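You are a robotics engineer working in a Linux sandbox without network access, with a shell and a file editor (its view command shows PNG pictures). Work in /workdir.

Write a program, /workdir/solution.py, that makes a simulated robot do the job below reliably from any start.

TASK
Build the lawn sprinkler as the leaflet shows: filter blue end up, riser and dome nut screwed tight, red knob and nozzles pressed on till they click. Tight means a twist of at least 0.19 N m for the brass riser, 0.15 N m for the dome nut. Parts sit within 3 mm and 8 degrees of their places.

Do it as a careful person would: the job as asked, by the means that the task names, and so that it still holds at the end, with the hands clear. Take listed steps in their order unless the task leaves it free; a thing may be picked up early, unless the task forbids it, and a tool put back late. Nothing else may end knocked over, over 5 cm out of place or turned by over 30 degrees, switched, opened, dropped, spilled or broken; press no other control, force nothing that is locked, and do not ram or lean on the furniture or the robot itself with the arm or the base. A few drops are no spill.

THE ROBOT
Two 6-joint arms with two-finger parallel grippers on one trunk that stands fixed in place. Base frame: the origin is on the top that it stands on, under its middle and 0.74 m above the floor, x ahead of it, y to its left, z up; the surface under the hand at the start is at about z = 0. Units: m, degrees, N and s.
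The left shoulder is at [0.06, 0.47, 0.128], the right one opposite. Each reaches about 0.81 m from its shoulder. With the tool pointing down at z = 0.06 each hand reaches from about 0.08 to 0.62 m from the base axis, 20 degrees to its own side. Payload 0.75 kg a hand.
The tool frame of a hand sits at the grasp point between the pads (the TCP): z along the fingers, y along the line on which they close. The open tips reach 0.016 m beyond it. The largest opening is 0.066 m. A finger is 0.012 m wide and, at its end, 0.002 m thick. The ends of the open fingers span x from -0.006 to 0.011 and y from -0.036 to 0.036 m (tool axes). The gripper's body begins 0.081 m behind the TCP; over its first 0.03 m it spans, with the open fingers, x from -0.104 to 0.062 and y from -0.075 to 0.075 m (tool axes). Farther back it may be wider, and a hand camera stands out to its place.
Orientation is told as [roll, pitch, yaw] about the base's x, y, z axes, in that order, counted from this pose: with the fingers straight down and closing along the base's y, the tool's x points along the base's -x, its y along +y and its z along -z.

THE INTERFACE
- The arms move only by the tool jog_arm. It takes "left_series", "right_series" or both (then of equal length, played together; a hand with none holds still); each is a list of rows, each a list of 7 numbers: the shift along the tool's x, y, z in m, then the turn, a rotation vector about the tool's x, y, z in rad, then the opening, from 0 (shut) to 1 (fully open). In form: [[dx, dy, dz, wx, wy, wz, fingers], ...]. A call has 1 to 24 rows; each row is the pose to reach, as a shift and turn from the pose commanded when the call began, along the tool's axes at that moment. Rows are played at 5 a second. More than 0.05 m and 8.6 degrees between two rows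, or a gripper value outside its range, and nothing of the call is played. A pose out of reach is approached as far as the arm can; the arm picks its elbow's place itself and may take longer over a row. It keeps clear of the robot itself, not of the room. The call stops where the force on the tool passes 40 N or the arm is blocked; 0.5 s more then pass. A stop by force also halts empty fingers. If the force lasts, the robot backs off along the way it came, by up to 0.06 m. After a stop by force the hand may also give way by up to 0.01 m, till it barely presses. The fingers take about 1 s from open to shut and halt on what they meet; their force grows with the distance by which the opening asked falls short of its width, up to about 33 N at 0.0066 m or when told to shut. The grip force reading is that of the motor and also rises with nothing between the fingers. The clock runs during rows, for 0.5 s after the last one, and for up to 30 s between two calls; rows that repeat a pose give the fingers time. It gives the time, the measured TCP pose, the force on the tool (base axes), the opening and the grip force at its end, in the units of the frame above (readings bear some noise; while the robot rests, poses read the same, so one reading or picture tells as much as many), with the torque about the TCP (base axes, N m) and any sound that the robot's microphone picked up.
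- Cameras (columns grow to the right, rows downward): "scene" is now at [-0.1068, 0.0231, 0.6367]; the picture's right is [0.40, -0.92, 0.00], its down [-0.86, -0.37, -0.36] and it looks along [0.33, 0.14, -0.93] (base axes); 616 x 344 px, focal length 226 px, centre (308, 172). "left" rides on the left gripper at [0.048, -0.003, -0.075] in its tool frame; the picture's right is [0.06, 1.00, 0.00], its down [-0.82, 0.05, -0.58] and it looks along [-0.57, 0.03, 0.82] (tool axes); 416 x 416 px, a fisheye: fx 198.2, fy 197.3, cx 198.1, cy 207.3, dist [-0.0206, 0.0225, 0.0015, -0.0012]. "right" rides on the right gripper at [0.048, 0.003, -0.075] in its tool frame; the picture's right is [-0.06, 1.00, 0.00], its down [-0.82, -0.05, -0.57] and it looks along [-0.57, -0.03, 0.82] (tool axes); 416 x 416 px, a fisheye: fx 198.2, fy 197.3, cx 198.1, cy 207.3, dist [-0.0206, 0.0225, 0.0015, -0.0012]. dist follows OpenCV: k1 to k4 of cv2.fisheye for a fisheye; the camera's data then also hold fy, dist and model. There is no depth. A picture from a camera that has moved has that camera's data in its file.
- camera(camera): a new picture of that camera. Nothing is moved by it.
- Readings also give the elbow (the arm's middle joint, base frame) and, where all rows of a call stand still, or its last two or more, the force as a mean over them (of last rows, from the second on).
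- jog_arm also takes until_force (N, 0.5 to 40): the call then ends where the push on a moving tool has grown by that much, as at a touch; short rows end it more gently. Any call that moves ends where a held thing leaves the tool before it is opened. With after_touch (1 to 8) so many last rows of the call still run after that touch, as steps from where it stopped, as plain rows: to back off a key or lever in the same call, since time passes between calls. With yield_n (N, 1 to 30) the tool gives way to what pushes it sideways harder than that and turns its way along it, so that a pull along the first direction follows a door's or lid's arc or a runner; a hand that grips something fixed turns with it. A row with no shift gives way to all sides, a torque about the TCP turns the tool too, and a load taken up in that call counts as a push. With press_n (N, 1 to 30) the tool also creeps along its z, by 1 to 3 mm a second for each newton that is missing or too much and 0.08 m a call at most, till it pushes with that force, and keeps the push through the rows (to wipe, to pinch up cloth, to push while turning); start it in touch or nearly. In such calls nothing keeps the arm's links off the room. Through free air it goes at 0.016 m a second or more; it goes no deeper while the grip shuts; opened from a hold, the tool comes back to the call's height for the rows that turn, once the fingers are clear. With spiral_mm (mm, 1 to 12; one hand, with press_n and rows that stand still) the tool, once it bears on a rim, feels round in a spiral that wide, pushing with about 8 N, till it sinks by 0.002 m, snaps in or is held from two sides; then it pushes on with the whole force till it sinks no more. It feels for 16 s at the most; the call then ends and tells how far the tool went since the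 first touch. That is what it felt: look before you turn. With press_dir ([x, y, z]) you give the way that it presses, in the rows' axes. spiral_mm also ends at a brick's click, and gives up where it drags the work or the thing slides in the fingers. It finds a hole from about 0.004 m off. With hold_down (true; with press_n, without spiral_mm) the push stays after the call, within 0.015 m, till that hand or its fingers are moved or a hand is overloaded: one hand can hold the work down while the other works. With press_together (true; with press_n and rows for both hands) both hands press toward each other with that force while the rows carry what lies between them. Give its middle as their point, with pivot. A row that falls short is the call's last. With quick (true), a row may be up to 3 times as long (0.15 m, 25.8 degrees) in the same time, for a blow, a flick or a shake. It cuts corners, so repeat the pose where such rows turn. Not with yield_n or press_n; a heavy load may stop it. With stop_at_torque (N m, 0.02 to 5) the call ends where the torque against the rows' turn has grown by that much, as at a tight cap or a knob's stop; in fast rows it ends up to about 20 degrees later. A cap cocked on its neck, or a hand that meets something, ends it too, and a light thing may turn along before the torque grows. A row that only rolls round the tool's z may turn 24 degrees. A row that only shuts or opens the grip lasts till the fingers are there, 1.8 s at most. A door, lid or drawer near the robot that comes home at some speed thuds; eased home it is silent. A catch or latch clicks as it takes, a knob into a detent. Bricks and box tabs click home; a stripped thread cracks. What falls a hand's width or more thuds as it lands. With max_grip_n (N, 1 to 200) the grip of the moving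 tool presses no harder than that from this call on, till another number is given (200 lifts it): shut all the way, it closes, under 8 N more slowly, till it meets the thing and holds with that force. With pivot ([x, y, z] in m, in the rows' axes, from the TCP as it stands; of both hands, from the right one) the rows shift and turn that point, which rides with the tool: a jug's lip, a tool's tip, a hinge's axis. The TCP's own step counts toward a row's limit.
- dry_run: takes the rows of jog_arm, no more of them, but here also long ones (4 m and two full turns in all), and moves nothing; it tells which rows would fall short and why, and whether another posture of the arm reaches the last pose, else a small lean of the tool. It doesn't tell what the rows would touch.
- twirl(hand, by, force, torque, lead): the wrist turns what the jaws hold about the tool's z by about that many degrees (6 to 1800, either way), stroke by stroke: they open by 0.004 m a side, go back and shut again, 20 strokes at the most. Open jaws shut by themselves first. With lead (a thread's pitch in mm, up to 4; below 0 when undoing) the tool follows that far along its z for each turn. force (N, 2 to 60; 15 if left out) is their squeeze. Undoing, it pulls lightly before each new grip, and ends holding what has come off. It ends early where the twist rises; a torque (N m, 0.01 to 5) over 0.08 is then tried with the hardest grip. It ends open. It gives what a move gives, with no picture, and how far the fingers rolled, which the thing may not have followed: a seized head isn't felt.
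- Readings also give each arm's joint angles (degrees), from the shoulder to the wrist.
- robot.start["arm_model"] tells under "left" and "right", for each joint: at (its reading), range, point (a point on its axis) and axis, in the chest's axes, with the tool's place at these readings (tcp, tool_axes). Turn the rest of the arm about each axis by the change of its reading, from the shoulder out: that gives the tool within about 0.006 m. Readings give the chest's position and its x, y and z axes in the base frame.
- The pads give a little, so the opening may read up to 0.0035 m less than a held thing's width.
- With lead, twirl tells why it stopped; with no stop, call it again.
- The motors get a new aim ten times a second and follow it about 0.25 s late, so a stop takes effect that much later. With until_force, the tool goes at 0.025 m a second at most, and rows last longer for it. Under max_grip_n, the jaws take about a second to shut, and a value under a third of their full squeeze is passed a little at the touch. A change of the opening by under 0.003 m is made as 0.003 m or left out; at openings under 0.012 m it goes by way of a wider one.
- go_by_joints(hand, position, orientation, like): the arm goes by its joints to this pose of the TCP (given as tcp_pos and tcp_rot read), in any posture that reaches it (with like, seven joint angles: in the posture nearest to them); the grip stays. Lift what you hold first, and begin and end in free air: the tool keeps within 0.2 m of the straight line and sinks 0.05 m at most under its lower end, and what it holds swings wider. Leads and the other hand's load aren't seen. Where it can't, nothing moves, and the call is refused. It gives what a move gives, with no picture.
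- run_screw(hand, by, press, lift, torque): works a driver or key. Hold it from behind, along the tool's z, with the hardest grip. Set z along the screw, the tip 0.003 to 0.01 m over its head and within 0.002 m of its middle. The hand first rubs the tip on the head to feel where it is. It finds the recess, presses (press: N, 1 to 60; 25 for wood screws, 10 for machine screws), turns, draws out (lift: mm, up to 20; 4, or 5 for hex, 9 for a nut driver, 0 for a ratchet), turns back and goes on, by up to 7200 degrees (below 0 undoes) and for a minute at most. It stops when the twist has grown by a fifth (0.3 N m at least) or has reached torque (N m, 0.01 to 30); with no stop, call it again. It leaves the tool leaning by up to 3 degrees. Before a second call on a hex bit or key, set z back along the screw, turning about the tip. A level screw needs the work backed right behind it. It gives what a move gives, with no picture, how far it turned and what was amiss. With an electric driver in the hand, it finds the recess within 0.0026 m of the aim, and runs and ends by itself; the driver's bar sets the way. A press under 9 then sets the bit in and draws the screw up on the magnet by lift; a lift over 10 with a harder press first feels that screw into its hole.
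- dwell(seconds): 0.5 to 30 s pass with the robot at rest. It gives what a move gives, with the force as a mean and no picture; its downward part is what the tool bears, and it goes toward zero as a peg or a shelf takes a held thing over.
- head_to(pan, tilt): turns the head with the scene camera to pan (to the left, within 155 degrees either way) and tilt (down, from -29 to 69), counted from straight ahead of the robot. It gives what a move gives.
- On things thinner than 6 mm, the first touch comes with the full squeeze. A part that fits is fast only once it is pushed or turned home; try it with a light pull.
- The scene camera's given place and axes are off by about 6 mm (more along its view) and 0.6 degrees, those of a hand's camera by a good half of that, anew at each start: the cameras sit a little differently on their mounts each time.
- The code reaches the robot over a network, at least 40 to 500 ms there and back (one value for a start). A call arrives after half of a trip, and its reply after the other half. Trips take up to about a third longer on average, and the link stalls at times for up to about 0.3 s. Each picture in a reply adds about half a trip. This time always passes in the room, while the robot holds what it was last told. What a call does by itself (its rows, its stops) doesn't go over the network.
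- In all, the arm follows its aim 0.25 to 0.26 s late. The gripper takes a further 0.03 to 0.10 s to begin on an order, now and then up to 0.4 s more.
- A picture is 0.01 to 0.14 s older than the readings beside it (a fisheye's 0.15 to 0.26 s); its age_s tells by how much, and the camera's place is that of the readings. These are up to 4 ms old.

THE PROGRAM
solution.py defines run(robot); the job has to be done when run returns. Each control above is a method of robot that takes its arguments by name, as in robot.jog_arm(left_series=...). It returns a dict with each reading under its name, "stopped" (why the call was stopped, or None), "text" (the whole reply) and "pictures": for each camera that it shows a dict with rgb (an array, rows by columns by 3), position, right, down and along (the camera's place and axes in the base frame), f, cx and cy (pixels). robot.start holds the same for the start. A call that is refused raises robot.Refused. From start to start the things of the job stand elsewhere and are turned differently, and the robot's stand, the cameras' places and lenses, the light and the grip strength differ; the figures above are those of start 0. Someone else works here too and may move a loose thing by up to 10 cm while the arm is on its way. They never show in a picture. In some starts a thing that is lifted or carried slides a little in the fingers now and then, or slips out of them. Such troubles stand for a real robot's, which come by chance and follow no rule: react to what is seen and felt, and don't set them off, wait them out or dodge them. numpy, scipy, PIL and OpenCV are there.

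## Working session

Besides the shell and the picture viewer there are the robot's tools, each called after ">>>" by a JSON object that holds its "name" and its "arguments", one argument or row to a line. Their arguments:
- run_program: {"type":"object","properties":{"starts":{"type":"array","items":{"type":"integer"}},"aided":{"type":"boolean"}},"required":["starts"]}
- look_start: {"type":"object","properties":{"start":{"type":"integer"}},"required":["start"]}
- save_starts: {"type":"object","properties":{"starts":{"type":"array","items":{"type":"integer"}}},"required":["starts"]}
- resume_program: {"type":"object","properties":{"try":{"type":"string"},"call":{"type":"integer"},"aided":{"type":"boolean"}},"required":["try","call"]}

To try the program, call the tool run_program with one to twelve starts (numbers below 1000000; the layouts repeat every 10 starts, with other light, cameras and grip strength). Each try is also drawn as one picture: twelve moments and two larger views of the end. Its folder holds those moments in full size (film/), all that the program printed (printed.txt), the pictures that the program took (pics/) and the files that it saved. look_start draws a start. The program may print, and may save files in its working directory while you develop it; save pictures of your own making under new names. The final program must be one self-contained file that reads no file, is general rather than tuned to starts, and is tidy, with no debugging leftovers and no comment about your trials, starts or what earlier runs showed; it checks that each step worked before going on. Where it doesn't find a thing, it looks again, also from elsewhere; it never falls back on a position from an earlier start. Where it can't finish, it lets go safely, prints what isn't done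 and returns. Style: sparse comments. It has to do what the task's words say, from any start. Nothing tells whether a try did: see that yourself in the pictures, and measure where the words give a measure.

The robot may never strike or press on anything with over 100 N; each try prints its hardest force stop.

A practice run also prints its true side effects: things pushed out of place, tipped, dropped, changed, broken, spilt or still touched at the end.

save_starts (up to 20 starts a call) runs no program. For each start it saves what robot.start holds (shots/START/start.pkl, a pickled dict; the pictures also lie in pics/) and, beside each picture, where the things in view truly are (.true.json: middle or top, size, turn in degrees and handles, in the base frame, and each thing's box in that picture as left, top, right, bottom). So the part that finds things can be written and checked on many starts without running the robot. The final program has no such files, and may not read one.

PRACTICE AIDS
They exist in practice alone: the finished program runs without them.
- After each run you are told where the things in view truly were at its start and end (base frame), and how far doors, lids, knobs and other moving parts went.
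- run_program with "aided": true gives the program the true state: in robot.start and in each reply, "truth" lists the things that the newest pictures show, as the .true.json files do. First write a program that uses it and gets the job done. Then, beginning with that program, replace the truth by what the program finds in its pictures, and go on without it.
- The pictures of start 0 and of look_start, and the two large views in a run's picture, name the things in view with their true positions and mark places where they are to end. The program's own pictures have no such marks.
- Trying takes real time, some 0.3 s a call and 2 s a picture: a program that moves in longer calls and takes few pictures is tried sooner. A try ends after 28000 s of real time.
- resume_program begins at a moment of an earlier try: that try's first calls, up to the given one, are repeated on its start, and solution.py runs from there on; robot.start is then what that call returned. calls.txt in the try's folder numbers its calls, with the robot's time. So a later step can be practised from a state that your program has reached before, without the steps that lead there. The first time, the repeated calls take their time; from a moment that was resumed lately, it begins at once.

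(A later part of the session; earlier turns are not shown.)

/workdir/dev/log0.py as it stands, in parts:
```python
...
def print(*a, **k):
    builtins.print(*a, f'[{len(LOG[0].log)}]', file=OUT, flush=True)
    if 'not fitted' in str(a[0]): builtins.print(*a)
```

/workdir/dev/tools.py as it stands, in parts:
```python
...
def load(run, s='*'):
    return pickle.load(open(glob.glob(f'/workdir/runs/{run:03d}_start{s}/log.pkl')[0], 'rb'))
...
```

```bash
cd /workdir/dev; cat parts.py; cat sight.py
```

```text
# ---------------------------------------------------------------- the things

class Stance:
    """A way of resting on the table, with points that show the thing and points beside it."""

    def __init__(self, solids, colours, pose, period, cell):
        self.pose, self.period, self.cell = pose, period, cell * MM
        extent = max(np.linalg.norm(apply(pose @ s.T, s.centre)[:2]) + s.reach for s in solids) + 0.015
        pitch = self.cell / 3
        line = np.arange(-extent, extent, pitch)
        grid = np.stack(np.meshgrid(line, line, [0.0]), -1).reshape(-1, 3)
        depth, colour, _ = cast([(solids, shifted(pose, -10 * Z))], unit(grid - 10 * Z))
        solid = np.isfinite(depth).reshape(len(line), -1)
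        grid[:, 2] = np.where(solid.ravel(), 10 - depth, 0)
        grid[:, 2] = np.maximum(grid[:, 2] - 0.003, 0.7 * grid[:, 2])
        self.marks = []
        for c in (c for c in colours if c in colour):
            own = (colour == c).reshape(solid.shape)
            core = cv2.distanceTransform(own.astype(np.uint8), cv2.DIST_L2, 3).ravel() * pitch
            inner = grid[core > min(0.002, 0.6 * core.max())]
            away = cv2.distanceTransform((~own).astype(np.uint8), cv2.DIST_L2, 3).ravel() * pitch
            outer = grid[(away > 1.3 * self.cell) & (away < 2.6 * self.cell)] * [1, 1, 0] + 0.7 * inner[:, 2].mean() * Z
            self.marks.append((c, scatter(inner, 36), scatter(outer, 36)))
        inner = self.marks[0][1]
        self.core = inner[np.argsort(np.linalg.norm(inner[:, :2], axis=1))[:4]]


def scatter(points, count):
    chosen, far = [0], np.full(len(points), np.inf)
    while len(chosen) < min(count, len(points)):
        far = np.minimum(far, np.linalg.norm(points[:, :2] - points[chosen[-1], :2], axis=1))
        chosen.append(far.argmax())
    return points[chosen]


def lying(radius, middle, droop=0.0):
    return frame(radius * MM * Z, turn(Y, 90 + droop)) @ frame(-middle * MM * Z)


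PITCHES = (0, 5, 10, 17, 25, 35, 40, 45, 55, 70, 90, 110, 130, 140)


class Hold:
    """A way of pinching a thing: how far up its axis, how wide it is there, how far the hand may lean from it."""

    def __init__(self, height, width, lean, azimuths=range(0, 360, 10), centred=False):
        self.height, self.width, self.azimuths = height * MM, width * MM, np.array(azimuths, float)
        self.pitches = np.array([sign * p for p in PITCHES if p <= lean for sign in ((1, -1) if p else (1,))], float)
        self.pinch, self.risk = np.array([0 if centred else 2.7, 0, 13]) * MM, 0.0

    def tool(self, pitch, azimuth):
        """The tool's pose in the thing's frame."""
        R, a = grip_axes(azimuth, pitch), np.radians(pitch)
        height = np.maximum(self.height, (1.5 + 3 * np.cos(a) + 5.3 * np.abs(np.sin(a))) * MM * (np.abs(pitch) < 60))
        return frame(height[..., None] * Z - R @ self.pinch, R)

    def level(self, pitch):
        """The same, on the side that is up when the thing lies."""
        return self.tool(pitch, 180.0 * (pitch < 0))


class EndHold(Hold):
    """Pinching a lying thing from end to end; the sign of the pitch tells which way round."""

    def __init__(self, length):
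        super().__init__(length / 2, length, 0)
        self.pitches, self.risk = np.array([1.0, -1.0]), 1.5

    def tool(self, pitch, azimuth):
        R = about('z', azimuth) @ about('x', 90 * pitch) @ about('y', 90)
        return frame(self.height * Z - R @ self.pinch, R)

    def level(self, pitch):
        return self.tool(pitch, 0.0)


class Kind:
    """A sort of thing. Its frame has z along its axis, from the lower end; sizes are in mm.

    `bulk` lists cylinders (x, y, z, radius, half height) that fill it. It is fitted in the first of its `holds` and
    moved about in the others. `slip` is how far it may be seen to shift in the fingers: across, along and in degrees.
    `guises` are the ways that it may look after a fall."""

    def __init__(self, name, solids, colours, rests, bulk, holds=(None,), squeeze=200, cell=3.0, faint=0.45,
                 slip=(4, 4, 10), proper=None):
        self.name, self.solids, self.colours, self.rests, self.cell = name, solids, colours, rests, cell
        self.bulk, self.final, self.holds, self.squeeze = np.array(bulk, float) * MM, holds[0], holds[1:], squeeze
        self.faint, self.slip, self.proper, self.guises = faint, slip, proper or self, [self]
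        self.stops = [np.eye(4)] + [pose for pose, _ in rests if abs(pose[2, 2]) < 0.5]
        self.middle = Z * ((self.bulk[:, 2] + self.bulk[:, 4]).max() / 2)

    @cached_property
    def stances(self):
        return [Stance(self.solids, self.colours, pose, period, self.cell) for pose, period in self.rests]


def prism(radius, z0, z1, sides):
    return [radius * heading(360 * (k + 0.5) / sides) + z * Z for k in range(sides) for z in (z0, z1)]


def box(xs, ys, zs):
    return [(x, y, z) for x in xs for y in ys for z in zs]


UPRIGHT = (np.eye(4), 0)
STEM = np.array([62.3, 0, 0])
BARBS = [68 * heading(a) for a in (0, 120, 240)]

FOOT = Kind('foot', [
    Lathe([(0, 0, GREEN), (85, 0, GREEN), (85, 6.2, GREEN), (21, 24, GREEN), (21, 34, GREEN), (10.6, 34, GREEN),
           (10.6, 45.5, BRASS), (7.05, 45.5, DARK), (7.05, 20, DARK), (0, 20, DARK)]),
    Lathe([(10, 15, GREEN), (10, 95.6, ORANGE), (12.8, 95.6, ORANGE), (12.8, 104, ORANGE), (7.8, 104, ORANGE),
           (7.8, 127, ORANGE), (0, 127, ORANGE)], (0, 0, 16.8), X),
    Lathe([(11, 10, GREEN), (11, 34.4, GREEN), (2.9, 34.4, GREEN), (2.9, 39, BRASS), (2.9, 44, BRASS), (0, 44, BRASS)], STEM)],
    (GREEN, ORANGE), [(np.eye(4), 360)],
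    [(0, 0, 3, 85, 3), (0, 0, 30, 21, 4), (0, 0, 40, 11, 6), (62, 0, 28, 11, 6.5), (62, 0, 39, 3, 5)]
    + [(x, 0, 17, 10.5, 10) for x in (28, 42, 76, 88)] + [(x, 0, 17, 13, 13) for x in (101, 116)],
    [Hold(41, 21, 45)], cell=7)
KNOB = Kind('red knob', [Lathe([(0, 0, RED), (15, 0, RED), (15, 14.5, RED), (13.6, 16, RED), (0, 16, RED)])],
            (RED,), [UPRIGHT, (lying(15, 8), 360)], [(0, 0, 8, 15, 8)], [Hold(7.5, 30, 25), Hold(7.5, 30, 140), EndHold(16)], cell=4)
FILTER = Kind('filter', [Lathe([(0, 0, GREY), (5, 0, GREY), (6.2, 3, GREY), (6.2, 24, BLUE), (6.4, 24, BLUE),
                                (6.4, 36, BLUE), (0, 36, BLUE)])],
              (BLUE, GREY), [UPRIGHT, (lying(6.4, 30), 360)], [(0, 0, z, 6.4, 4.5) for z in (4.5, 13.5, 22.5, 31.5)],
              [Hold(31.5, 13, 25), Hold(30.5, 13, 140), EndHold(36)], squeeze=14)
RISER = Kind('riser', [
    Block(prism(18.25, 0, 25.8, 6), BRASS),
    Lathe([(15.7, 25, BRASS), (15.7, 28.7, BRASS), (8.4, 34.7, BRASS), (8.4, 58, BRASS), (12.8, 58, BRASS),
           (12.8, 59.8, BRASS), (4.63, 59.8, BRASS), (4.63, 104, BRASS), (3.7, 104, BRASS), (3.7, 112, BRASS),
           (2.7, 113, BRASS), (0, 113, BRASS)])],
    (BRASS,), [(lying(14.1, 45, 6), 360), (np.eye(4), 60)],
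    [(0, 0, 7, 17, 7), (0, 0, 22, 17, 8), (0, 0, 37, 8.5, 7), (0, 0, 51, 8.5, 7), (0, 0, 59, 12, 2)]
    + [(0, 0, z, 4.3, 5) for z in (67, 77, 87, 97, 108)],
    [Hold(22.5, 32, 0, range(30, 360, 60), True), Hold(18, 36, 140, range(0, 360, 30))], cell=4)
BUSH = Kind('bush', [Lathe([(5.2, 0, WHITE), (12, 0, TABLE), (12, 8, WHITE), (5.2, 8, TABLE), (5.2, 0, TABLE)])],
            (WHITE,), [(frame(14 * MM * Z), 0), UPRIGHT], [(0, 0, 4, 12, 4)],
            [Hold(4.8, 24, 20), Hold(4.8, 24, 140)], faint=0.12, slip=(3, 2, 3))
ROTOR = Kind('rotor', [Lathe([(0, 0, BRASS), (16, 0, BRASS), (16, 28, BRASS), (4.6, 28, DARK), (4.6, 1, DARK),
                              (0, 1, DARK)])]
             + [Lathe([(3.55, 10, BRASS), (3.55, 64, BRASS)], (0, 0, 5.8), b) for b in BARBS]
             + [Lathe([(0, 5, BRASS), (3.6, 5, BRASS), (3.6, 20, BRASS), (7.9, 20, BRASS), (7.9, 23.8, BRASS),
                       (3.05, 23.8, BRASS), (3.05, 31.6, BRASS), (0, 31.6, BRASS)], b) for b in BARBS],
             (BRASS,), [(np.eye(4), 120)],
             [(0, 0, 14, 16, 14)] + [(*(f * b[:2]), z, r, h) for b in BARBS for f, z, r, h in (
                 (0.35, 6, 6, 3.5), (0.55, 6, 6, 3.5), (0.75, 6, 6, 3.5), (1, 13, 8, 11), (1, 28, 3, 4))],
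             [Hold(19, 32, 25), Hold(19, 32, 55)], cell=4)
HUB = Hold(19, 32, 0, centred=True)
DOME = [(13.8, 11, BRASS), (13, 15.1, BRASS), (10.6, 18.7, BRASS), (6.9, 21.4, BRASS), (2.4, 22.8, BRASS), (0, 23, BRASS)]
# The nut's wall mirrors the table while it stands, so its outline is no guide then.
NUT = Kind('dome nut', [Lathe(DOME), Lathe([(0, 0, BRASS), (13.8, 0, BRASS), DOME[0]], traced=False)],
           (BRASS,), [UPRIGHT], [(0, 0, 7, 14.2, 7), (0, 0, 18, 11, 5)],
           [Hold(6.5, 28.4, 0, centred=True), Hold(6.5, 28.4, 55)], cell=4, slip=(1, 3, 1))
# Toppled, it lies past level. A quarter turn leaves it aslant, and from there it drops onto its base.
ASLANT = turn(Y, 34) @ Z
NUT.guises.append(Kind(
    'dome nut', [Lathe([(0, 0, DARK), (3.6, 0, BRASS), (14, 0, BRASS), (14, 11, BRASS)] + DOME[1:], 13.6 * Z - 7 * ASLANT, ASLANT)],
    (BRASS,), [(lying(15.7, 13.6), 360)], [(0, 0, 14, 15, 14)], [NUT.final, Hold(13.6, 28.4, 140, (0, 180))], cell=4,
    slip=(2, 2, 3), proper=NUT))
NOZZLE = Kind('nozzle', [Lathe([(0, 0, ORANGE), (7.9, 0, ORANGE), (7.9, 15, ORANGE), (4.8, 21, ORANGE),
                                (0, 21, ORANGE)])],
              (ORANGE,), [(lying(8, 10), 360), UPRIGHT], [(0, 0, 5, 8, 5), (0, 0, 15.5, 8, 5.5)],
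              [Hold(8.5, 16, 25), Hold(8.5, 16, 140), EndHold(21)])
POSTS = [np.array([x, 0, 14]) for x in (2, 51.5)]
BOARD = Kind('board', [Block(box((-75, 75), (-22, 22), (0, 6)), WOOD), Block(box((-75, -31), (-22, 22), (0, 20)), WOOD)]
             + [Lathe([(5.5, 0, TABLE), (11.7, 0, TABLE), (11.7, 7.7, WHITE), (5.5, 7.7, WHITE)], p) for p in POSTS],
             (WOOD, WHITE), [(np.eye(4), 360)],
             [(x, y, 3, 13, 3) for x in range(-20, 70, 21) for y in (-11, 11)]
             + [(x, y, 10, 13, 10) for x in (-64, -42) for y in (-11, 11)] + [(p[0], 0, 10, 9, 7) for p in POSTS], cell=4)

# The leaflet leans on a stand that faces its own x; the ellipses are its green drawings.
EASEL = np.array([[0.098, 0.0], [-0.058, 0.268], [-0.098, 0.0]])
EASEL_HALF = 0.211
DRAWINGS = np.array([[-159, 222, 38, 19], [-72, 201, 28, 13], [45, 200, 40, 13], [144, 201, 22, 11],
                     [-57, 114, 20, 9], [-159, 27, 18, 9], [-34, 31, 28, 13], [114, 50, 30, 33]]) * MM
LEAFLET = [Block([(x / MM, y / MM, z / MM) for x, z in EASEL for y in (-EASEL_HALF, EASEL_HALF)], WHITE, False)]


def fingers(gap):
    h = gap / MM / 2
    blades = [[(x, s * (h + y), 16) for x in (-1.6, 8.2) for y in (0.2, 1.8)]
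              + [(x, s * (h + y), -14) for x in (-12, 14.4) for y in (3.1, 15)] for s in (1, -1)]
    roots = [[(x, s * (h + y), -13.9) for x in (-12, 14.4) for y in (3.1, 15)]
             + [(x, s * (h + y), -55) for x in (-27, 28) for y in (5, 32)] for s in (1, -1)]
    return [Block(b, DARK) for b in blades] + [Block(b, DARK, False) for b in roots]


# ---------------------------------------------------------------- finding and measuring

def spread_out(points, spots, ground=None):
    """Points of a thing for each of many (x, y, heading) places."""
    a = np.radians(spots[:, 2:])
    c, s = np.cos(a), np.sin(a)
    P = np.stack([spots[:, :1] + c * points[:, 0] - s * points[:, 1],
                  spots[:, 1:2] + s * points[:, 0] + c * points[:, 1], points[:, 2] + 0 * a], -1)
    return P + ground(P.mean(1))[:, None, None] * Z if ground else P


def tint(views, points, colour, past_dark=True):
    """Mean score of a colour over each row of points, and the share of them that was in sight."""
    total = seen = share = 0
    for view in views:
        P = apply(inv(view.pose), points)
        px = view.project(P)
        weight = view.inside(px) * (P[..., 2] > 0.01) * view.sample(view.free, px)
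        score = view.sample(view.colour[..., colour], px)
        if past_dark:
            weight = weight * np.maximum(score, 1 - view.sample(view.colour[..., DARK], px))
        total, seen = total + (weight * score).sum(-1), seen + weight.sum(-1)
        share = np.maximum(share, weight.mean(-1))
    return total / np.maximum(seen, 1e-6), share


def likeness(views, marks, spots, ground=None):
    total = 0
    for k, (colour, inner, outer) in enumerate(marks):
        inside, share = tint(views, spread_out(inner, spots, ground), colour)
        outside = tint(views, spread_out(outer, spots, ground), colour)[0]
        total = total + (inside - outside) * ramp(share, 0.15, 0.8) * (0.25 if k else 1)
    return total / (0.75 + 0.25 * len(marks))


def climb(score, spot, steps, rounds=4):
    moves = np.array(np.meshgrid(*[(0, -1, 1) if s else (0,) for s in steps])).reshape(3, -1).T * steps
    for _ in range(rounds):
        values = score(spot + moves)
        spot, moves = spot + moves[values.argmax()], moves * 0.62
    return values.max(), spot


def place_of(spot):
    return frame([spot[0], spot[1], 0], turn(Z, spot[2]))


def scan(views, kind, centre, radius, allowed=None, count=4, ground=None):
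    """Likely poses of a kind of thing on the table around a point, as (score, pose), best first."""
    found = []
    for stance in kind.stances:
        line = np.arange(-radius, radius, stance.cell)
        spots = np.stack(np.meshgrid(centre[0] + line, centre[1] + line, [0.0]), -1).reshape(-1, 3)
        spots = spots[np.linalg.norm(spots[:, :2] - centre[:2], axis=1) <= radius]
        hint = tint(views, spread_out(stance.core, spots, ground), stance.marks[0][0], False)[0]
        spots = spots[np.argsort(-hint)[:min(1500, (hint > 0.15).sum())]]
        if allowed and len(spots):
            spots = spots[allowed(spots * [1, 1, 0])]
        if not len(spots):
            continue
        step = 15 if kind.bulk[:, 3].max() + np.ptp(kind.bulk[:, :3]) > 0.05 else 30
        spots = np.vstack([spots + [0, 0, a] for a in np.arange(0, max(stance.period, 1), step)])
        score = partial(likeness, views, stance.marks, ground=ground)
        values = score(spots)
        for _ in range(count):
            k = values.argmax()
            if values[k] < 0.1:
                break
            value, spot = climb(score, spots[k], np.array([stance.cell, stance.cell, step * bool(stance.period)]) / 2)
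            found.append((value, place_of(spot) @ stance.pose))
            values[np.linalg.norm(spots[:, :2] - spots[k, :2], axis=1) < 0.015] = 0
    return sorted(found, key=lambda f: -f[0])


def find_leaflet(view):
    """Score and pose of the leaflet, found by its green drawings."""
    a = np.radians(np.arange(0, 360, 45))

    def rings(grow, add):
        u = DRAWINGS[:, :1] + (DRAWINGS[:, 2:3] * grow + add) * np.cos(a)
        v = DRAWINGS[:, 1:2] + (DRAWINGS[:, 3:] * grow + add) * np.sin(a)
        return np.stack([0.1015 - v * 0.5, u - 0.003, v * 0.866], -1).reshape(-1, 3)

    inner, outer = rings(0.6, 0), rings(1, 0.012)
    score = partial(likeness, [view], [(GREEN, inner, outer)])
    spots, yaws = [np.zeros((0, 3))], np.arange(0, 360, 4.0)
    _, _, stats, middles = cv2.connectedComponentsWithStats((view.colour[..., GREEN] > 0.5).astype(np.uint8))
    blobs = [k for k in np.argsort(-stats[:, 4])[1:16] if stats[k, 4] > 8]
    for ray in view.rays(middles[blobs]) @ view.pose[:3, :3].T:
        for mark in inner.reshape(-1, len(a), 3).mean(1)[[0, 2, 6, 7]]:
            if ray[2] < -0.2:
                p = view.pose[:3, 3] + ray * (mark[2] - view.pose[2, 3]) / ray[2]
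                spots.append(np.column_stack([(p - about('z', yaws) @ mark)[:, :2], yaws]))
    spots = np.vstack(spots)
    facing = ((view.pose[:2, 3] - spots[:, :2]) * heading(spots[:, 2])[:2].T).sum(1) > -0.35
    spots = spots[facing & (np.linalg.norm(spots[:, :2] - [0.15, 0], axis=1) < 0.75)]
    if not len(spots):
        return 0.0, None
    value, spot = max((climb(score, s, np.array([0.008, 0.008, 2]), 6) for s in spots[np.argsort(-score(spots))[:8]]),
                      key=lambda f: f[0])
    return value, place_of(spot)


Fit = namedtuple('Fit', 'pose quality count information')


def fit(views, solids, pose, spread, axes=np.eye(3), pivot=(0, 0, 0), reaches=(6, 3, 2, 2), span=1.0):
    """Moves a model till its outline lies on the pictures' edges.

    `spread` tells how far it may be off along and about `axes`, in mm and degrees.
    Only what lies within `span` of the pivot counts."""
    centre = apply(pose, pivot)
    prior = 1 / np.maximum(np.r_[np.array(spread[:3]) * MM, np.radians(spread[3:])], 1e-6) ** 2
    x, now = np.zeros(6), pose
    for reach in reaches:
        J, offset, match = [], [], []
        for view in views:
            P, px, normal, colour = outline(view, [(solids, inv(view.pose) @ now)] + view.clutter, 0)
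            near = np.linalg.norm(apply(view.pose, P) - apply(now, pivot), axis=1) < span
            P, px, normal, colour = P[near], px[near], normal[near], colour[:, near]
            if len(P):
                o, m = find_edges(view, px, normal, colour, reach)
                g = np.stack([((view.project(P + 1e-5 * e) - px) * normal).sum(1) / 1e-5
                              for e in axes.T @ view.pose[:3, :3]], 1)
                lever = (apply(view.pose, P) - apply(now, pivot)) @ axes
                J.append(np.hstack([g, np.cross(lever, g)]))
                offset.append(o)
                match.append(m)
        if sum(map(len, J)) < 6:
            return Fit(pose, 0.0, 0, np.zeros((6, 6)))
        J, offset, match = np.vstack(J), np.concatenate(offset), np.concatenate(match)
        trust = ramp(match, 0.08, 0.4) * min(1, 40 * len(views) / len(J)) / 0.35 ** 2
        step = np.zeros(6)
        for k in range(8):
            weight = trust / (1 + ((J @ step - offset) / max(0.45, reach / (1.5 + k))) ** 2)
            H = J.T @ (J * weight[:, None])
            step = np.linalg.solve(H + np.diag(prior), J.T @ (weight * offset) - prior * x)
        x = x + step
        R = Rot.from_rotvec(axes @ x[3:]).as_matrix()
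        now = frame(centre + axes @ x[:3] + R @ (pose[:3, 3] - centre), R @ pose[:3, :3])
    good = (match > 0.1) / (1 + ((J @ step - offset) / 1.0) ** 4)
    return Fit(now, float(good.mean()), len(J), H)


def showing(view, solids, pose, colour):
    """How well the picture has a colour where a model's visible faces have it."""
    T = inv(view.pose) @ pose
    corners = view.project(np.vstack([apply(T @ s.T, s.contour(inv(T @ s.T)[:3, 3], 0.02)[0]) for s in solids]))
    low, high = np.clip(corners.min(0), 0, view.size - 1), np.clip(corners.max(0), 0, view.size - 1)
    px = np.stack(np.meshgrid(*[np.arange(a, b, max(0.5, (b - a) / 120)) for a, b in zip(low, high)]), -1).reshape(-1, 2)
    px = px[view.inside(px)]
    _, colours, owner = cast([(solids, T)] + view.clutter, view.rays(px))
    px = px[(owner == 0) & (colours == colour)]
    return float(view.sample(view.colour[..., colour], px).mean()) if len(px) > 4 else 0.0
```

```bash
cd /workdir/dev; cat tools.py; cat dbg.sh; ./dbg.sh 041 29 260 | tail -40; ./dbg.sh 041 36 260 | tail -30
```

```text
import numpy as np, cv2, pickle, glob, json
from scipy.spatial.transform import Rotation as Rot
from scipy.optimize import least_squares
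def load(run, s='*'):
    return pickle.load(open(glob.glob(f'/workdir/runs/{run:03d}_start{s}/log.pkl')[0], 'rb'))
def grid(ims, n, path='/tmp/a.png'):
    ims = list(ims)
    h = max(i.shape[0] for i in ims); w = max(i.shape[1] for i in ims)
    ims = [cv2.copyMakeBorder(i, 0, h - i.shape[0], 0, w - i.shape[1], cv2.BORDER_CONSTANT) for i in ims]
    while len(ims) % n: ims.append(ims[0] * 0)
    g = np.vstack([np.hstack(ims[i:i + n]) for i in range(0, len(ims), n)])
    cv2.imwrite(path, g[:, :, ::-1])
def up(im, k): return cv2.resize(np.ascontiguousarray(im), None, fx=k, fy=k, interpolation=cv2.INTER_CUBIC)
from core import *
def draw(view, items, k=4, box=None, idx=None, reach=None, flip=True, all_edges=False):
    im = up(view.rgb.astype(np.uint8), k)
    for i in (range(len(items)) if idx is None else idx):
        if not any(s.traced for s in items[i][0]): continue
        P, px, nrm, col = outline(view, items, i)
        for q in px: cv2.circle(im, tuple(np.round(((q + 0.5) * k - 0.5) * 16).astype(int)), 14, (255, 0, 255), -1, cv2.LINE_AA, 4)
        if reach and len(px):
            off, w = find_edges(view, px, nrm, col, reach)
            for q, ww in zip(px + off[:, None] * nrm, w):
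                if ww > 0.15: cv2.circle(im, tuple(np.round(((q + 0.5) * k - 0.5) * 16).astype(int)), 10, (0, 255, 255), -1, cv2.LINE_AA, 4)
    if box: im = im[box[1] * k:box[3] * k, box[0] * k:box[2] * k]
    return im[::-1, ::-1] if flip else im
def devfit(views, make, x0, reaches=(12, 8, 5, 3, 2, 2), prior=None, scale=None, verbose=False):
    """make(x) -> for each view a list of items. Geometry may depend on x: residual = distance of edge points to new outline."""
    from scipy.spatial import cKDTree
    x = np.array(x0, float)
    for reach in reaches:
        obs = []
        for v, items in zip(views, make(x)):
            for i in range(len(items)):
                if not any(s.traced for s in items[i][0]): continue
                P, px, nrm, col = outline(v, items, i)
                if len(px) == 0: continue
                off, w = find_edges(v, px, nrm, col, reach)
                ok = w > 0.15
                obs.append((views.index(v), i, px[ok], nrm[ok], off[ok], w[ok], P[ok], items[i]))
        def raw(v, item):
            solids, T = item; P = []; D = []
            for s in solids:
                if s.traced:
                    A = T @ s.T; p, d = s.contour(inv(A)[:3, 3], 2.0 * np.linalg.norm(apply(A, s.centre)) / v.f[0]); P.append(apply(A, p)); D.append(d @ A[:3, :3].T)
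            return np.vstack(P), np.vstack(D)
        def res(y):
            M = make(y); out = []
            for vi, i, px, nrm, off, w, P0, _ in obs:
                P, D = raw(views[vi], M[vi][i])
                j = cKDTree(P).query(P0)[1]
                Q = P[j] + D[j] * ((P0 - P[j]) * D[j]).sum(1, keepdims=True)
                out.append(((views[vi].project(Q) - px) * nrm).sum(1) - off)
            return np.concatenate(out)
        r0 = res(x); W = np.concatenate([o[5] for o in obs])
        J = np.column_stack([np.clip((res(x + np.eye(len(x))[k] * 0.02) - r0) / 0.02, -8, 8) for k in range(len(x))])
        dx = np.zeros(len(x)); pw = np.full(len(x), 1e-3) if prior is None else 1 / np.array(prior, float) ** 2
        for it in range(8):
            r = r0 + J @ dx; c = max(0.35, reach / (2 + 2 * it))
            w = W / (1 + (r / c) ** 2)
            H = J.T @ (J * w[:, None]) / 0.5 + np.diag(pw)
            dx = -np.linalg.solve(H, J.T @ (w * r0) / 0.5 + pw * (x - x0))
        x = x + dx
        if verbose: print(reach, len(r), np.median(np.abs(r)).round(3))
    return x, np.sqrt(np.diag(np.linalg.inv(H))), np.median(np.abs(r))
def mt(x): return frame(np.array(x[:3]) * MM, Rot.from_rotvec(np.radians(x[3:6])).as_matrix())
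np.set_printoptions(precision=2, suppress=True, linewidth=180)
for _f in ('kin','parts','sight','arm','room','gauge','scout','hands','job'): exec(open(f'/workdir/dev/{_f}.py').read())
CH = {'left': Chain([0.06, 0.47, 0.128], -1), 'right': Chain([0.06, -0.47, 0.128], 1)}
PAL = np.array([[0,0,0],[0,255,0],[255,255,0],[255,0,0],[255,130,0],[0,80,255],[255,255,255],[150,60,160],[30,30,70],[0,0,0]], float)
def classes(v): return (v.colour @ PAL).clip(0, 255).astype(np.uint8)
def start(s): return pickle.load(open(f'/workdir/shots/{s}/start.pkl', 'rb'))
def plot(series, w=420, h=300, title=''):
    im = np.full((h, w, 3), 255, np.uint8); allv = np.concatenate([np.asarray(s) for s in series]); lo, hi = allv.min() - 1e-3, allv.max() + 1e-3
    for s, c in zip(series, [(200, 0, 0), (0, 0, 220), (0, 150, 0), (150, 0, 150), (0, 0, 0), (200, 150, 0)]):
        P = np.column_stack([10 + np.arange(len(s)) * (w - 20) / (len(s) - 1), h - 10 - (np.asarray(s) - lo) / (hi - lo) * (h - 35)]).astype(np.int32)
        cv2.polylines(im, [P], False, c, 1, cv2.LINE_AA)
        for p in P: cv2.circle(im, tuple(map(int, p)), 2, c, -1)
    cv2.putText(im, f'{title} range {hi - lo:.2f}', (5, 15), 0, 0.5, (0, 0, 0)); return im
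KINDS = {k.name: k for k in (FOOT, KNOB, FILTER, RISER, BUSH, ROTOR, NUT, NOZZLE, BOARD)}
class FakeLink:
    def __init__(s, L): s.reading = L[0][2]; s.robot = s; s.L = L
    def note(s, **k): pass
def state(L, name=None):
    return [kw for n, kw, r in L if n == 'note' and kw.get('tag') == 'state' and name in (None, kw['name'])][-1]
def arms_of(L, st=None):
    st = st or state(L); link = FakeLink(L); out = {}
    for hand, d in zip(('left', 'right'), st['arms']):
        a = Arm.__new__(Arm); side = 1 if hand == 'left' else -1
        a.link, a.hand, a.stated = link, hand, CH[hand]; a.chain = Chain(d['shoulder'], -side); a.offset, a.mount, a.load, a.opening = d['offset'], d['mount'], None, 1.0
        out[hand] = a
    return out
def view_at(L, arms, i):
    """The hand view of log entry i (a camera call)."""
    a = arms[L[i][1]['camera']]
    a.link.reading = next(r for n, kw, r in L[i::-1] if n not in ('note', 'camera'))
    a.link.picture = lambda c: View(L[i][2]['pictures'][c])
    v = a.look(); v.tool = a.pose; v.gap = a.gap
    return v
def crop(view, point, half, k, items=None, reach=None):
    c = view.project(apply(inv(view.pose), point)).round().astype(int)
    c = np.clip(c, half, 416 - half)
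    return draw(view, items or [], k, (c[0] - half, c[1] - half, c[0] + half, c[1] + half), idx=[0] if items else [], reach=reach)
def world(L, name):
    st = state(L, name); arms = list(arms_of(L, st).values())
    for a in arms: a.link.reading = L[0][2]
    room = Room(arms); room.leaflet = st['leaflet']
    for d in st['things']:
        t = Thing(KINDS[d['kind']], d['pose']); vars(t).update({k: v for k, v in d.items() if k != 'kind'}); room.things.append(t)
    for t in room.things: t.base = None if t.base is None else room.things[t.base]
    return room, Job(arms[0].link, room, Scout(arms[0].link, room))
#!/bin/bash
# usage: dbg.sh run start [width]
sed -E 's/\([0-9, .-]+\) ?//g; s/ +/ /g; s/; / /g' /workdir/runs/$(printf %03d $1)_start$2/debug.txt | cut -c1-${3:-1200}sed: can't read /workdir/runs/033_start29/debug.txt: No such file or directory
sed: can't read /workdir/runs/033_start36/debug.txt: No such file or directory
```

```bash
cd /workdir/dev; cat arm.py
```

```text
# ---------------------------------------------------------------- moving an arm

JAW = 0.066
STIFFNESS = np.array([1.25, 4.4, 4.0, 0.5, 1.7, 0.18])  # N m for each degree that a joint trails


class Trouble(Exception):
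    """Something went wrong that a new attempt may mend."""


class Halt(Trouble):
    """A move ended before its last row."""


class Link:
    """The robot, its latest readings and the clicks heard so far."""

    def __init__(self, robot):
        self.robot, self.reading, self.clicks = robot, robot.start, 0

    def call(self, name, **arguments):
        try:
            self.reading = getattr(self.robot, name)(**arguments)
        except self.robot.Refused as refusal:
            raise Trouble(f'{name} was refused: {refusal}') from None
        heard = self.reading['text'].partition('heard')[2].partition('\n')[0]
        self.clicks += 'click' in heard or 'snap' in heard
        return self.reading

    def picture(self, camera):
        return View(self.robot.camera(camera=camera)['pictures'][camera])


class Arm:
    """Postures and poses are the true ones, but for `read`, `goal` and `aim`, which are the motors'."""

    def __init__(self, link, hand):
        side = 1 if hand == 'left' else -1
        self.link, self.hand = link, hand
        self.stated = Chain([0.06, 0.47 * side, 0.128], -side)
        self.chain, self.offset = self.stated, np.zeros(6)
        self.mount = inv(self.stated.fk(self.read)) @ View(link.reading['pictures'][hand]).pose
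        self.opening, self.load, self.grasp, self.held = 1.0, None, None, None
        self.aim = self.slack = None

    @property
    def read(self):
        """The joint readings, sharpened by those of the tool's pose."""
        q = read_joints(self.link.reading, self.hand)
        weight = np.repeat([15.0, 1.0], 3)
        J = self.stated.jacobian(q) * weight[:, None]
        miss = difference(read_pose(self.link.reading, self.hand), self.stated.fk(q)) * weight
        return q + np.degrees(np.linalg.solve(J.T @ J + np.eye(6), J.T @ miss))

    @property
    def q(self):
        return self.read + self.offset

    @property
    def pose(self):
        return self.chain.fk(self.q)

    @property
    def end(self):
        """Where the lower end of the held thing is."""
        return apply(self.pose, self.grasp[:3, 3])

    @property
    def gap(self):
        return self.link.reading[self.hand + '_finger_gap']

    @property
    def empty(self):
        return self.gap < 4 * MM

    @property
    def torque(self):
        """What the last joint exerts, clockwise as seen from behind the hand."""
        return -float(np.dot(self.link.reading[self.hand + '_moment'], read_pose(self.link.reading, self.hand)[:3, 2]))

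    def lag(self, q):
        """How far each joint trails its aim for its weight, and how far either way for its friction."""
        points, axes, T = self.stated.joints(q)
        elbow, wrist, tip = ((np.cross(p - points, -Z) * axes).sum(1) for p in (points[2], points[4], T[:3, 3]))
        sag = [0, -1.1 * elbow[1] - 1.3 * wrist[1] - 0.7 * tip[1], 0.05 - 1.9 * wrist[2] - 0.3 * tip[2],
               -2.7 * tip[3], -1.8 * tip[4], 0]
        drag = [0.22, 0.15 + 1.15 * abs(wrist[1]), 0.18 + 0.9 * abs(wrist[2]), 0.15, 0.1 + 1.1 * abs(tip[4]), 0.3]
        return np.array(sag), np.array(drag)

    def sync(self):
        """Makes the commanded pose known, at the start and after a stop."""
        self.slack = np.zeros(6)
        self.aim = self.read + self.lag(self.read)[0]
        T = self.stated.fk(self.aim)
        self.link.call('go_by_joints', hand=self.hand, position=T[:3, 3].tolist(),
                       orientation=Rot.from_matrix(T[:3, :3] @ DOWN).as_euler('xyz', degrees=True).tolist(),
                       like=np.insert(self.aim, 2, 0).tolist())

    def rows(self, aims):
        D = inv(self.stated.fk(self.aim)) @ self.stated.fk(aims)
        rows = np.column_stack([D[:, :3, 3], rotvec(D[:, :3, :3]), np.full(len(D), self.opening)])
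        return {self.hand + '_series': rows.tolist()}

    def play(self, aims, **options):
        for k in range(0, len(aims), 24):
            part = np.array(aims[k:k + 24])
            reply = self.link.call('jog_arm', **self.rows(part), **options)
            self.aim = part[-1]
            if reply['stopped'] or 'as far as the arm can' in reply['text']:
                self.sync()
                raise Halt(f'the {self.hand} arm was held up: {reply["stopped"] or "out of reach"}')

    def drive(self, postures, push=np.zeros(3), rest=2):
        """Goes through postures, a row each; `push` is a force to exert at the end."""
        aims, last = [], self.read
        for goal in np.array(postures) - self.offset:
            sag, drag = self.lag(goal)
            self.slack = np.clip(self.slack + 4 * (goal - last), -drag, drag)
            aims.append(goal + sag + self.slack)
            last = goal
        aims[-1] = aims[-1] + self.chain.jacobian(postures[-1])[:3].T @ push / STIFFNESS
        aims = [self.aim] + aims
        d = difference(self.stated.fk(aims[1:]), self.stated.fk(aims[:-1]))
        counts = np.linalg.norm(d.reshape(-1, 2, 3), axis=2) // [0.046, 0.14] + 1
        self.play([aim for a, b, n in zip(aims, aims[1:], counts.max(1).astype(int)) for aim in np.linspace(a, b, n + 1)[1:]]
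                  + aims[-1:] * rest)

    def nudge(self, shift):
        """A small shift with no turn commanded, which the motors follow best."""
        drag = 0.8 * self.lag(self.read)[1]
        gain = np.degrees(np.linalg.inv(self.stated.jacobian(self.aim))[:, :3])
        effect = np.radians(self.chain.jacobian(self.q)[:3])
        slack, step = np.clip(self.slack, -drag, drag), shift
        for _ in range(40):
            moved = slack + gain @ step - np.clip(slack + gain @ step, -drag, drag)
            step = step + 0.7 * (shift - effect @ moved)
        aims = self.stated.ik(shifted(self.stated.fk(self.aim), np.array([step, step])))
        if leeway(aims).min() < -3:
            raise Trouble(f'the {self.hand} arm cannot reach')
        self.slack = np.clip(slack + aims[-1] - self.aim, -drag, drag)
        self.play(aims)

    def follow(self, path, pace=0.04):
        """Follows a densely sampled path, by at most `pace` a row, easing in and out."""
        T = self.chain.fk(path)
        d = difference(T[1:], T[:-1])
        effort = np.maximum.reduce([np.linalg.norm(d[:, :3], axis=1) / pace, np.linalg.norm(d[:, 3:], axis=1) / 0.12,
                                    np.abs(np.diff(path, axis=0)).max(1) / 10])
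        run = np.r_[0, np.cumsum(effort + 1e-9)]
        steps = np.cumsum(np.r_[0.6, np.ones(int(run[-1])), 0.4]) if run[-1] > 0.6 else np.ones(1)
        self.drive(np.column_stack([np.interp(steps / steps[-1] * run[-1], run, v) for v in path.T]))

    def line(self, start, end, count=12):
        d = difference(end, start) * np.linspace(0, 1, count)[:, None]
        return self.chain.ik(frame(start[:3, 3] + d[:, :3], Rot.from_rotvec(d[:, 3:]).as_matrix() @ start[:3, :3]))

    def glide(self, pose, pace=0.012):
        path = self.line(self.pose, pose)
        if leeway(path).min() < -2.5:
            raise Trouble(f'the {self.hand} arm cannot reach')
        self.follow(path, pace)

    def centre(self, point, tip, axes=(1, 1, 0)):
        """Shifts along the given axes till the point `tip` of the tool is at `point`."""
        for _ in range(5):
            miss = (point - apply(self.pose, tip)) * axes
            self.link.robot.note(tag='creep', miss=miss, strain=-1)
            if np.linalg.norm(miss / [0.6, 0.6, 1.2]) < MM:
                return
            self.nudge(0.7 * miss)

    def feel(self, force):
        """Bears down on a rim and feels round for the hole."""
        down = self.stated.jacobian(self.read)[:3] @ np.linalg.solve(self.chain.jacobian(self.q), np.r_[-Z, 0, 0, 0])
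        self.link.call('jog_arm', **self.rows([self.aim] * 3), press_n=force, spiral_mm=3,
                       press_dir=(unit(down) @ self.stated.fk(self.aim)[:3, :3]).tolist())
        self.sync()

    def close_in(self, pose, tip, way=-Z, patience=3 * MM):
        """Creeps along `way` till the point `tip` of the tool is where `pose` has it, or till it is held up.

        Returns the distance that is left."""
        def miss():
            return apply(pose, tip) - apply(self.pose, tip)

        strain, whole = 0.0, miss() @ way
        while miss() @ way > 0.4 * MM and strain < patience:
            before = miss()
            left = before @ way
            stride = min(left + 0.2 * MM, np.clip(min(left / 4, (whole - left) / 3), 1.2 * MM, 3 * MM))
            self.nudge((0.6 if strain < MM else 0.2) * (before - left * way) + stride * way)
            short = stride - (left - miss() @ way)
            strain = strain + min(short, stride) if short > stride / 2 else max(0.0, 0.7 * strain + short)
            self.link.robot.note(tag='creep', miss=miss(), strain=strain)
        return miss() @ way

    def push(self, force):
        self.drive([self.q], -force * Z, 3)

    def roll(self, degrees, pace, rest=0, **options):
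        """Turns the hand about its own axis, clockwise as seen from behind."""
        steps = np.linspace(0, degrees, int(abs(degrees) / pace) + 2)[1:]
        aims = self.aim + np.r_[steps, [degrees] * rest][:, None] * self.chain.sense * np.eye(6)[5]
        for part in np.array_split(aims, int(abs(degrees) / 150) + 1):
            self.play(part, **options)

    def grip(self, gap, **options):
        self.opening = float(np.clip(gap / JAW, 0, 1))
        self.play([self.aim] * 2, **options)

    def look(self):
        """A picture from the hand, with the camera where it truly is."""
        view = self.link.picture(self.hand)
        view.pose = self.pose @ self.mount
        view.clutter = [(fingers(self.gap), inv(self.mount))]
        view.hide(fingers(self.gap), self.pose)
        if self.load:
            self.load.pose = self.pose @ self.grasp
        return view
```

```bash
cd /workdir/dev; ./dbg.sh 41 29 500 | tail -14; echo; ./dbg.sh 41 36 500 | tail -12
cat > t1.py <<'E'
from tools import *
import sys
for s,i0 in ((29,798),(36,818)):
    L=load(41,s)
    print('==',s)
    for i in range(i0-8,i0+30):
        n,kw,r=L[i]
        if n=='note':
            print(i,'note',{k:(np.round(v,2) if isinstance(v,float) else v) for k,v in kw.items() if k in('tag','kind','quality','count','score','shown')}, kw['pose'][:3,3]*1000 if 'pose' in kw else '')
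        elif n=='camera': print(i,n,kw)
        else:
            print(i,n,[k for k in kw], r['stopped'], r['left_finger_gap'], r['right_finger_gap'])
E
export PYTHONPATH=$PYTHONPATH:.; python3 t1.py
```

```text
left [ 0.01 0.28 -0.3 -1.8 0.35 0.65] 1.02 [379.99 101.4 ] 42.6 right [-0.02 0.07 0.3 2.99 -2.03 1.03] 0.95 [372.52 105.25] 43.1 take nozzle l 90 0.7 set [38. 23.]  rake [-69.3 -69.3] take rotor l 45 16.1 the left arm was held up: stopped in row 8 (left hand): the held thing left the tool the commanded pose is now the measured one [305]
rake [-69.3 -69.3] take rotor l 45 16.1 the rotor is not where it was [341]
rake [-69.3 -69.3] take rotor l 45 16.9 the rotor is not where it was [374]
rake [-69.3 -69.3] take rotor l 45 17.5 the rotor is not where it was [408]
take red knob l -5 1.2 gate [0.3 0.3] left [ 0.4 -0.7 0.6] 9 36.0 0 13 35.7 0 17 34.7 1  the red knob is in place [488]
take filter r -25 0.9 gate [-0.4 0.4] left [ 0. 0.8 24.7] felt [ 1.4 2.8 -3.1]  rise -1.2 0.83 the filter is in place [594]
take riser r -110 0.6 set [ 28. -12.]  take riser l 55 1.7 set [49. 31.] up take riser l 0 0.4 the riser is not where it was [692]
take riser l 0 0.4 gate [ 0.2 -0.3] left [0.4 0. 6.2] r 234 4.3 the riser is not in the fingers [798]
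the riser was not found [1031]
not fitted: riser, bush, rotor, bush, dome nut, nozzle, nozzle, nozzle [1033]

left [ 0.01 0.45 0.01 -2.98 -1.76 1.46] 1.22 [216.25 158.85] -136.8 right [-0. -0. -0.31 0.73 -0.62 4.94] 1.06 [209.29 155.9 ] -138.0 take nozzle l 1 4.5 set [27. 31.]  take nozzle l 55 2.9 set [ 2. 24.]  take red knob l -17 1.2 the red knob is not where it was [318]
take red knob l -17 1.2 gate [-0.4 0.1] left [-0.1 -1. 0.5] 9 36.9 0 13 35.7 1  the red knob is in place [417]
take filter l -5 0.4 gate [0.4 0.4] left [ 0.6 -0.5 24.7] felt [-0.2 0.3 1.2]  rise -0.5 0.79 the filter is in place [488]
no grip on the riser was found [489]
take riser l -70 5.8 the fingers met something beside the riser [526]
take riser l -70 8.6 set [31. 25.]  take riser l -40 2.5 set [38. 28.] up take riser l 0 0.5 gate [ 0.1 -0.3] left [ 0.2 -0.3 5.8] r 189 5.3 r 299 2.7 r 299 1.5 r 299 0.8 the riser is not in the fingers [818]
the riser was not found [1058]
not fitted: riser, bush, rotor, bush, dome nut, nozzle, nozzle, nozzle [1060]
== 29
790 note {'tag': 'creep'} 
791 jog_arm ['left_series'] None 0.0467 0.0483
792 note {'tag': 'creep'} 
793 jog_arm ['left_series'] None 0.0467 0.0483
794 note {'tag': 'creep'} 
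795 jog_arm ['left_series'] None 0.0467 0.0483
796 note {'tag': 'creep'} 
797 jog_arm ['left_series'] None 0.0365 0.0483
798 jog_arm ['left_series'] None 0.0483 0.0483
799 jog_arm ['left_series'] None 0.0483 0.0483
800 jog_arm ['left_series'] None 0.0661 0.0483
801 camera {'camera': 'left'}
802 note {'tag': 'spot', 'kind': 'foot', 'score': np.float64(0.72), 'quality': np.float64(0.8), 'count': 168} [379.24 101.35   0.31]
803 note {'tag': 'spot', 'kind': 'foot', 'score': np.float64(0.69), 'quality': np.float64(0.54), 'count': 237} [379.3  101.37   0.28]
804 jog_arm ['left_series'] None 0.0661 0.0483
805 jog_arm ['left_series'] None 0.0661 0.0483
806 camera {'camera': 'left'}
807 note {'tag': 'spot', 'kind': 'foot', 'score': np.float64(0.77), 'quality': np.float64(0.76), 'count': 383} [379.45 101.6   -0.02]
808 note {'tag': 'spot', 'kind': 'foot', 'score': np.float64(0.65), 'quality': np.float64(0.46), 'count': 476} [379.53 101.61  -0.  ]
809 jog_arm ['left_series'] None 0.0661 0.0483
810 camera {'camera': 'left'}
811 note {'tag': 'spot', 'kind': 'foot', 'score': np.float64(0.76), 'quality': np.float64(0.76), 'count': 197} [379.36 101.69   0.05]
812 note {'tag': 'spot', 'kind': 'foot', 'score': np.float64(0.62), 'quality': np.float64(0.38), 'count': 278} [379.36 101.67   0.05]
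813 jog_arm ['left_series'] None 0.0661 0.0483
814 camera {'camera': 'left'}
815 note {'tag': 'spot', 'kind': 'foot', 'score': np.float64(0.76), 'quality': np.float64(0.73), 'count': 383} [379.62 101.41   0.12]
816 note {'tag': 'spot', 'kind': 'foot', 'score': np.float64(0.59), 'quality': np.float64(0.4), 'count': 539} [379.6  101.42   0.08]
817 jog_arm ['left_series'] None 0.0661 0.0483
818 camera {'camera': 'left'}
819 note {'tag': 'spot', 'kind': 'riser', 'score': np.float64(0.75), 'quality': np.float64(0.4), 'count': 152} [392.34 103.55  24.7 ]
820 note {'tag': 'spot', 'kind': 'riser', 'score': np.float64(0.7), 'quality': np.float64(0.16), 'count': 174} [445.45 112.82  42.81]
821 note {'tag': 'spot', 'kind': 'riser', 'score': np.float64(0.66), 'quality': np.float64(0.23), 'count': 100} [390.1   95.76  33.63]
822 note {'tag': 'spot', 'kind': 'riser', 'score': np.float64(0.59), 'quality': np.float64(0.35), 'count': 159} [396.26 101.73  21.17]
823 note {'tag': 'spot', 'kind': 'riser', 'score': np.float64(0.75), 'quality': np.float64(0.4), 'count': 152} [392.34 103.55  24.7 ]
824 note {'tag': 'spot', 'kind': 'riser', 'score': np.float64(0.7), 'quality': np.float64(0.16), 'count': 174} [445.45 112.82  42.81]
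825 note {'tag': 'spot', 'kind': 'riser', 'score': np.float64(0.66), 'quality': np.float64(0.23), 'count': 100} [390.1   95.76  33.63]
826 note {'tag': 'spot', 'kind': 'riser', 'score': np.float64(0.59), 'quality': np.float64(0.35), 'count': 159} [396.26 101.73  21.17]
827 jog_arm ['left_series'] None 0.0661 0.0483
== 36
810 jog_arm ['left_series'] None 0.0465 0.066
811 jog_arm ['left_series'] None 0.0465 0.066
812 jog_arm ['left_series'] None 0.0465 0.066
813 jog_arm ['left_series'] None 0.0465 0.066
814 note {'tag': 'creep'} 
815 jog_arm ['left_series'] None 0.0465 0.066
816 note {'tag': 'creep'} 
817 jog_arm ['left_series'] None 0.0364 0.066
818 jog_arm ['left_series'] None 0.0484 0.066
819 jog_arm ['left_series'] None 0.0484 0.066
820 jog_arm ['left_series'] None 0.066 0.066
821 camera {'camera': 'left'}
822 note {'tag': 'spot', 'kind': 'foot', 'score': np.float64(0.81), 'quality': np.float64(0.56), 'count': 220} [212.43 157.7    1.61]
823 note {'tag': 'spot', 'kind': 'foot', 'score': np.float64(0.78), 'quality': np.float64(0.56), 'count': 220} [212.44 157.72   1.59]
824 jog_arm ['left_series'] None 0.066 0.066
825 camera {'camera': 'left'}
826 note {'tag': 'spot', 'kind': 'foot', 'score': np.float64(0.72), 'quality': np.float64(0.51), 'count': 406} [211.62 159.76   0.26]
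827 note {'tag': 'spot', 'kind': 'foot', 'score': np.float64(0.58), 'quality': np.float64(0.36), 'count': 465} [211.72 159.82   0.16]
828 jog_arm ['left_series'] None 0.066 0.066
829 camera {'camera': 'left'}
830 note {'tag': 'spot', 'kind': 'foot', 'score': np.float64(0.79), 'quality': np.float64(0.8), 'count': 209} [211.62 159.3    0.16]
831 note {'tag': 'spot', 'kind': 'foot', 'score': np.float64(0.58), 'quality': np.float64(0.45), 'count': 256} [211.63 159.32   0.08]
832 jog_arm ['left_series'] None 0.066 0.066
833 camera {'camera': 'left'}
834 note {'tag': 'spot', 'kind': 'foot', 'score': np.float64(0.73), 'quality': np.float64(0.8), 'count': 373} [211.74 159.47   0.27]
835 note {'tag': 'spot', 'kind': 'foot', 'score': np.float64(0.71), 'quality': np.float64(0.8), 'count': 373} [211.74 159.47   0.27]
836 jog_arm ['left_series'] None 0.066 0.066
837 camera {'camera': 'left'}
838 note {'tag': 'spot', 'kind': 'riser', 'score': np.float64(0.73), 'quality': np.float64(0.6), 'count': 152} [201.02 154.46  25.22]
839 note {'tag': 'spot', 'kind': 'riser', 'score': np.float64(0.55), 'quality': np.float64(0.19), 'count': 202} [223.14 164.73  23.97]
840 note {'tag': 'spot', 'kind': 'riser', 'score': np.float64(0.53), 'quality': np.float64(0.14), 'count': 172} [176.41 141.41  42.85]
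841 note {'tag': 'spot', 'kind': 'riser', 'score': np.float64(0.52), 'quality': np.float64(0.09), 'count': 109} [203.61 173.82  36.78]
842 jog_arm ['left_series'] None 0.066 0.066
843 camera {'camera': 'left'}
844 note {'tag': 'spot', 'kind': 'riser', 'score': np.float64(0.72), 'quality': np.float64(0.41), 'count': 264} [211.85 159.61  25.15]
845 note {'tag': 'spot', 'kind': 'riser', 'score': np.float64(0.56), 'quality': np.float64(0.19), 'count': 231} [208.69 166.78  35.02]
846 note {'tag': 'spot', 'kind': 'riser', 'score': np.float64(0.46), 'quality': np.float64(0.31), 'count': 258} [212.4  151.85  24.58]
847 note {'tag': 'spot', 'kind': 'riser', 'score': np.float64(0.46), 'quality': np.float64(0.14), 'count': 219} [226.52 148.32  36.04]
```

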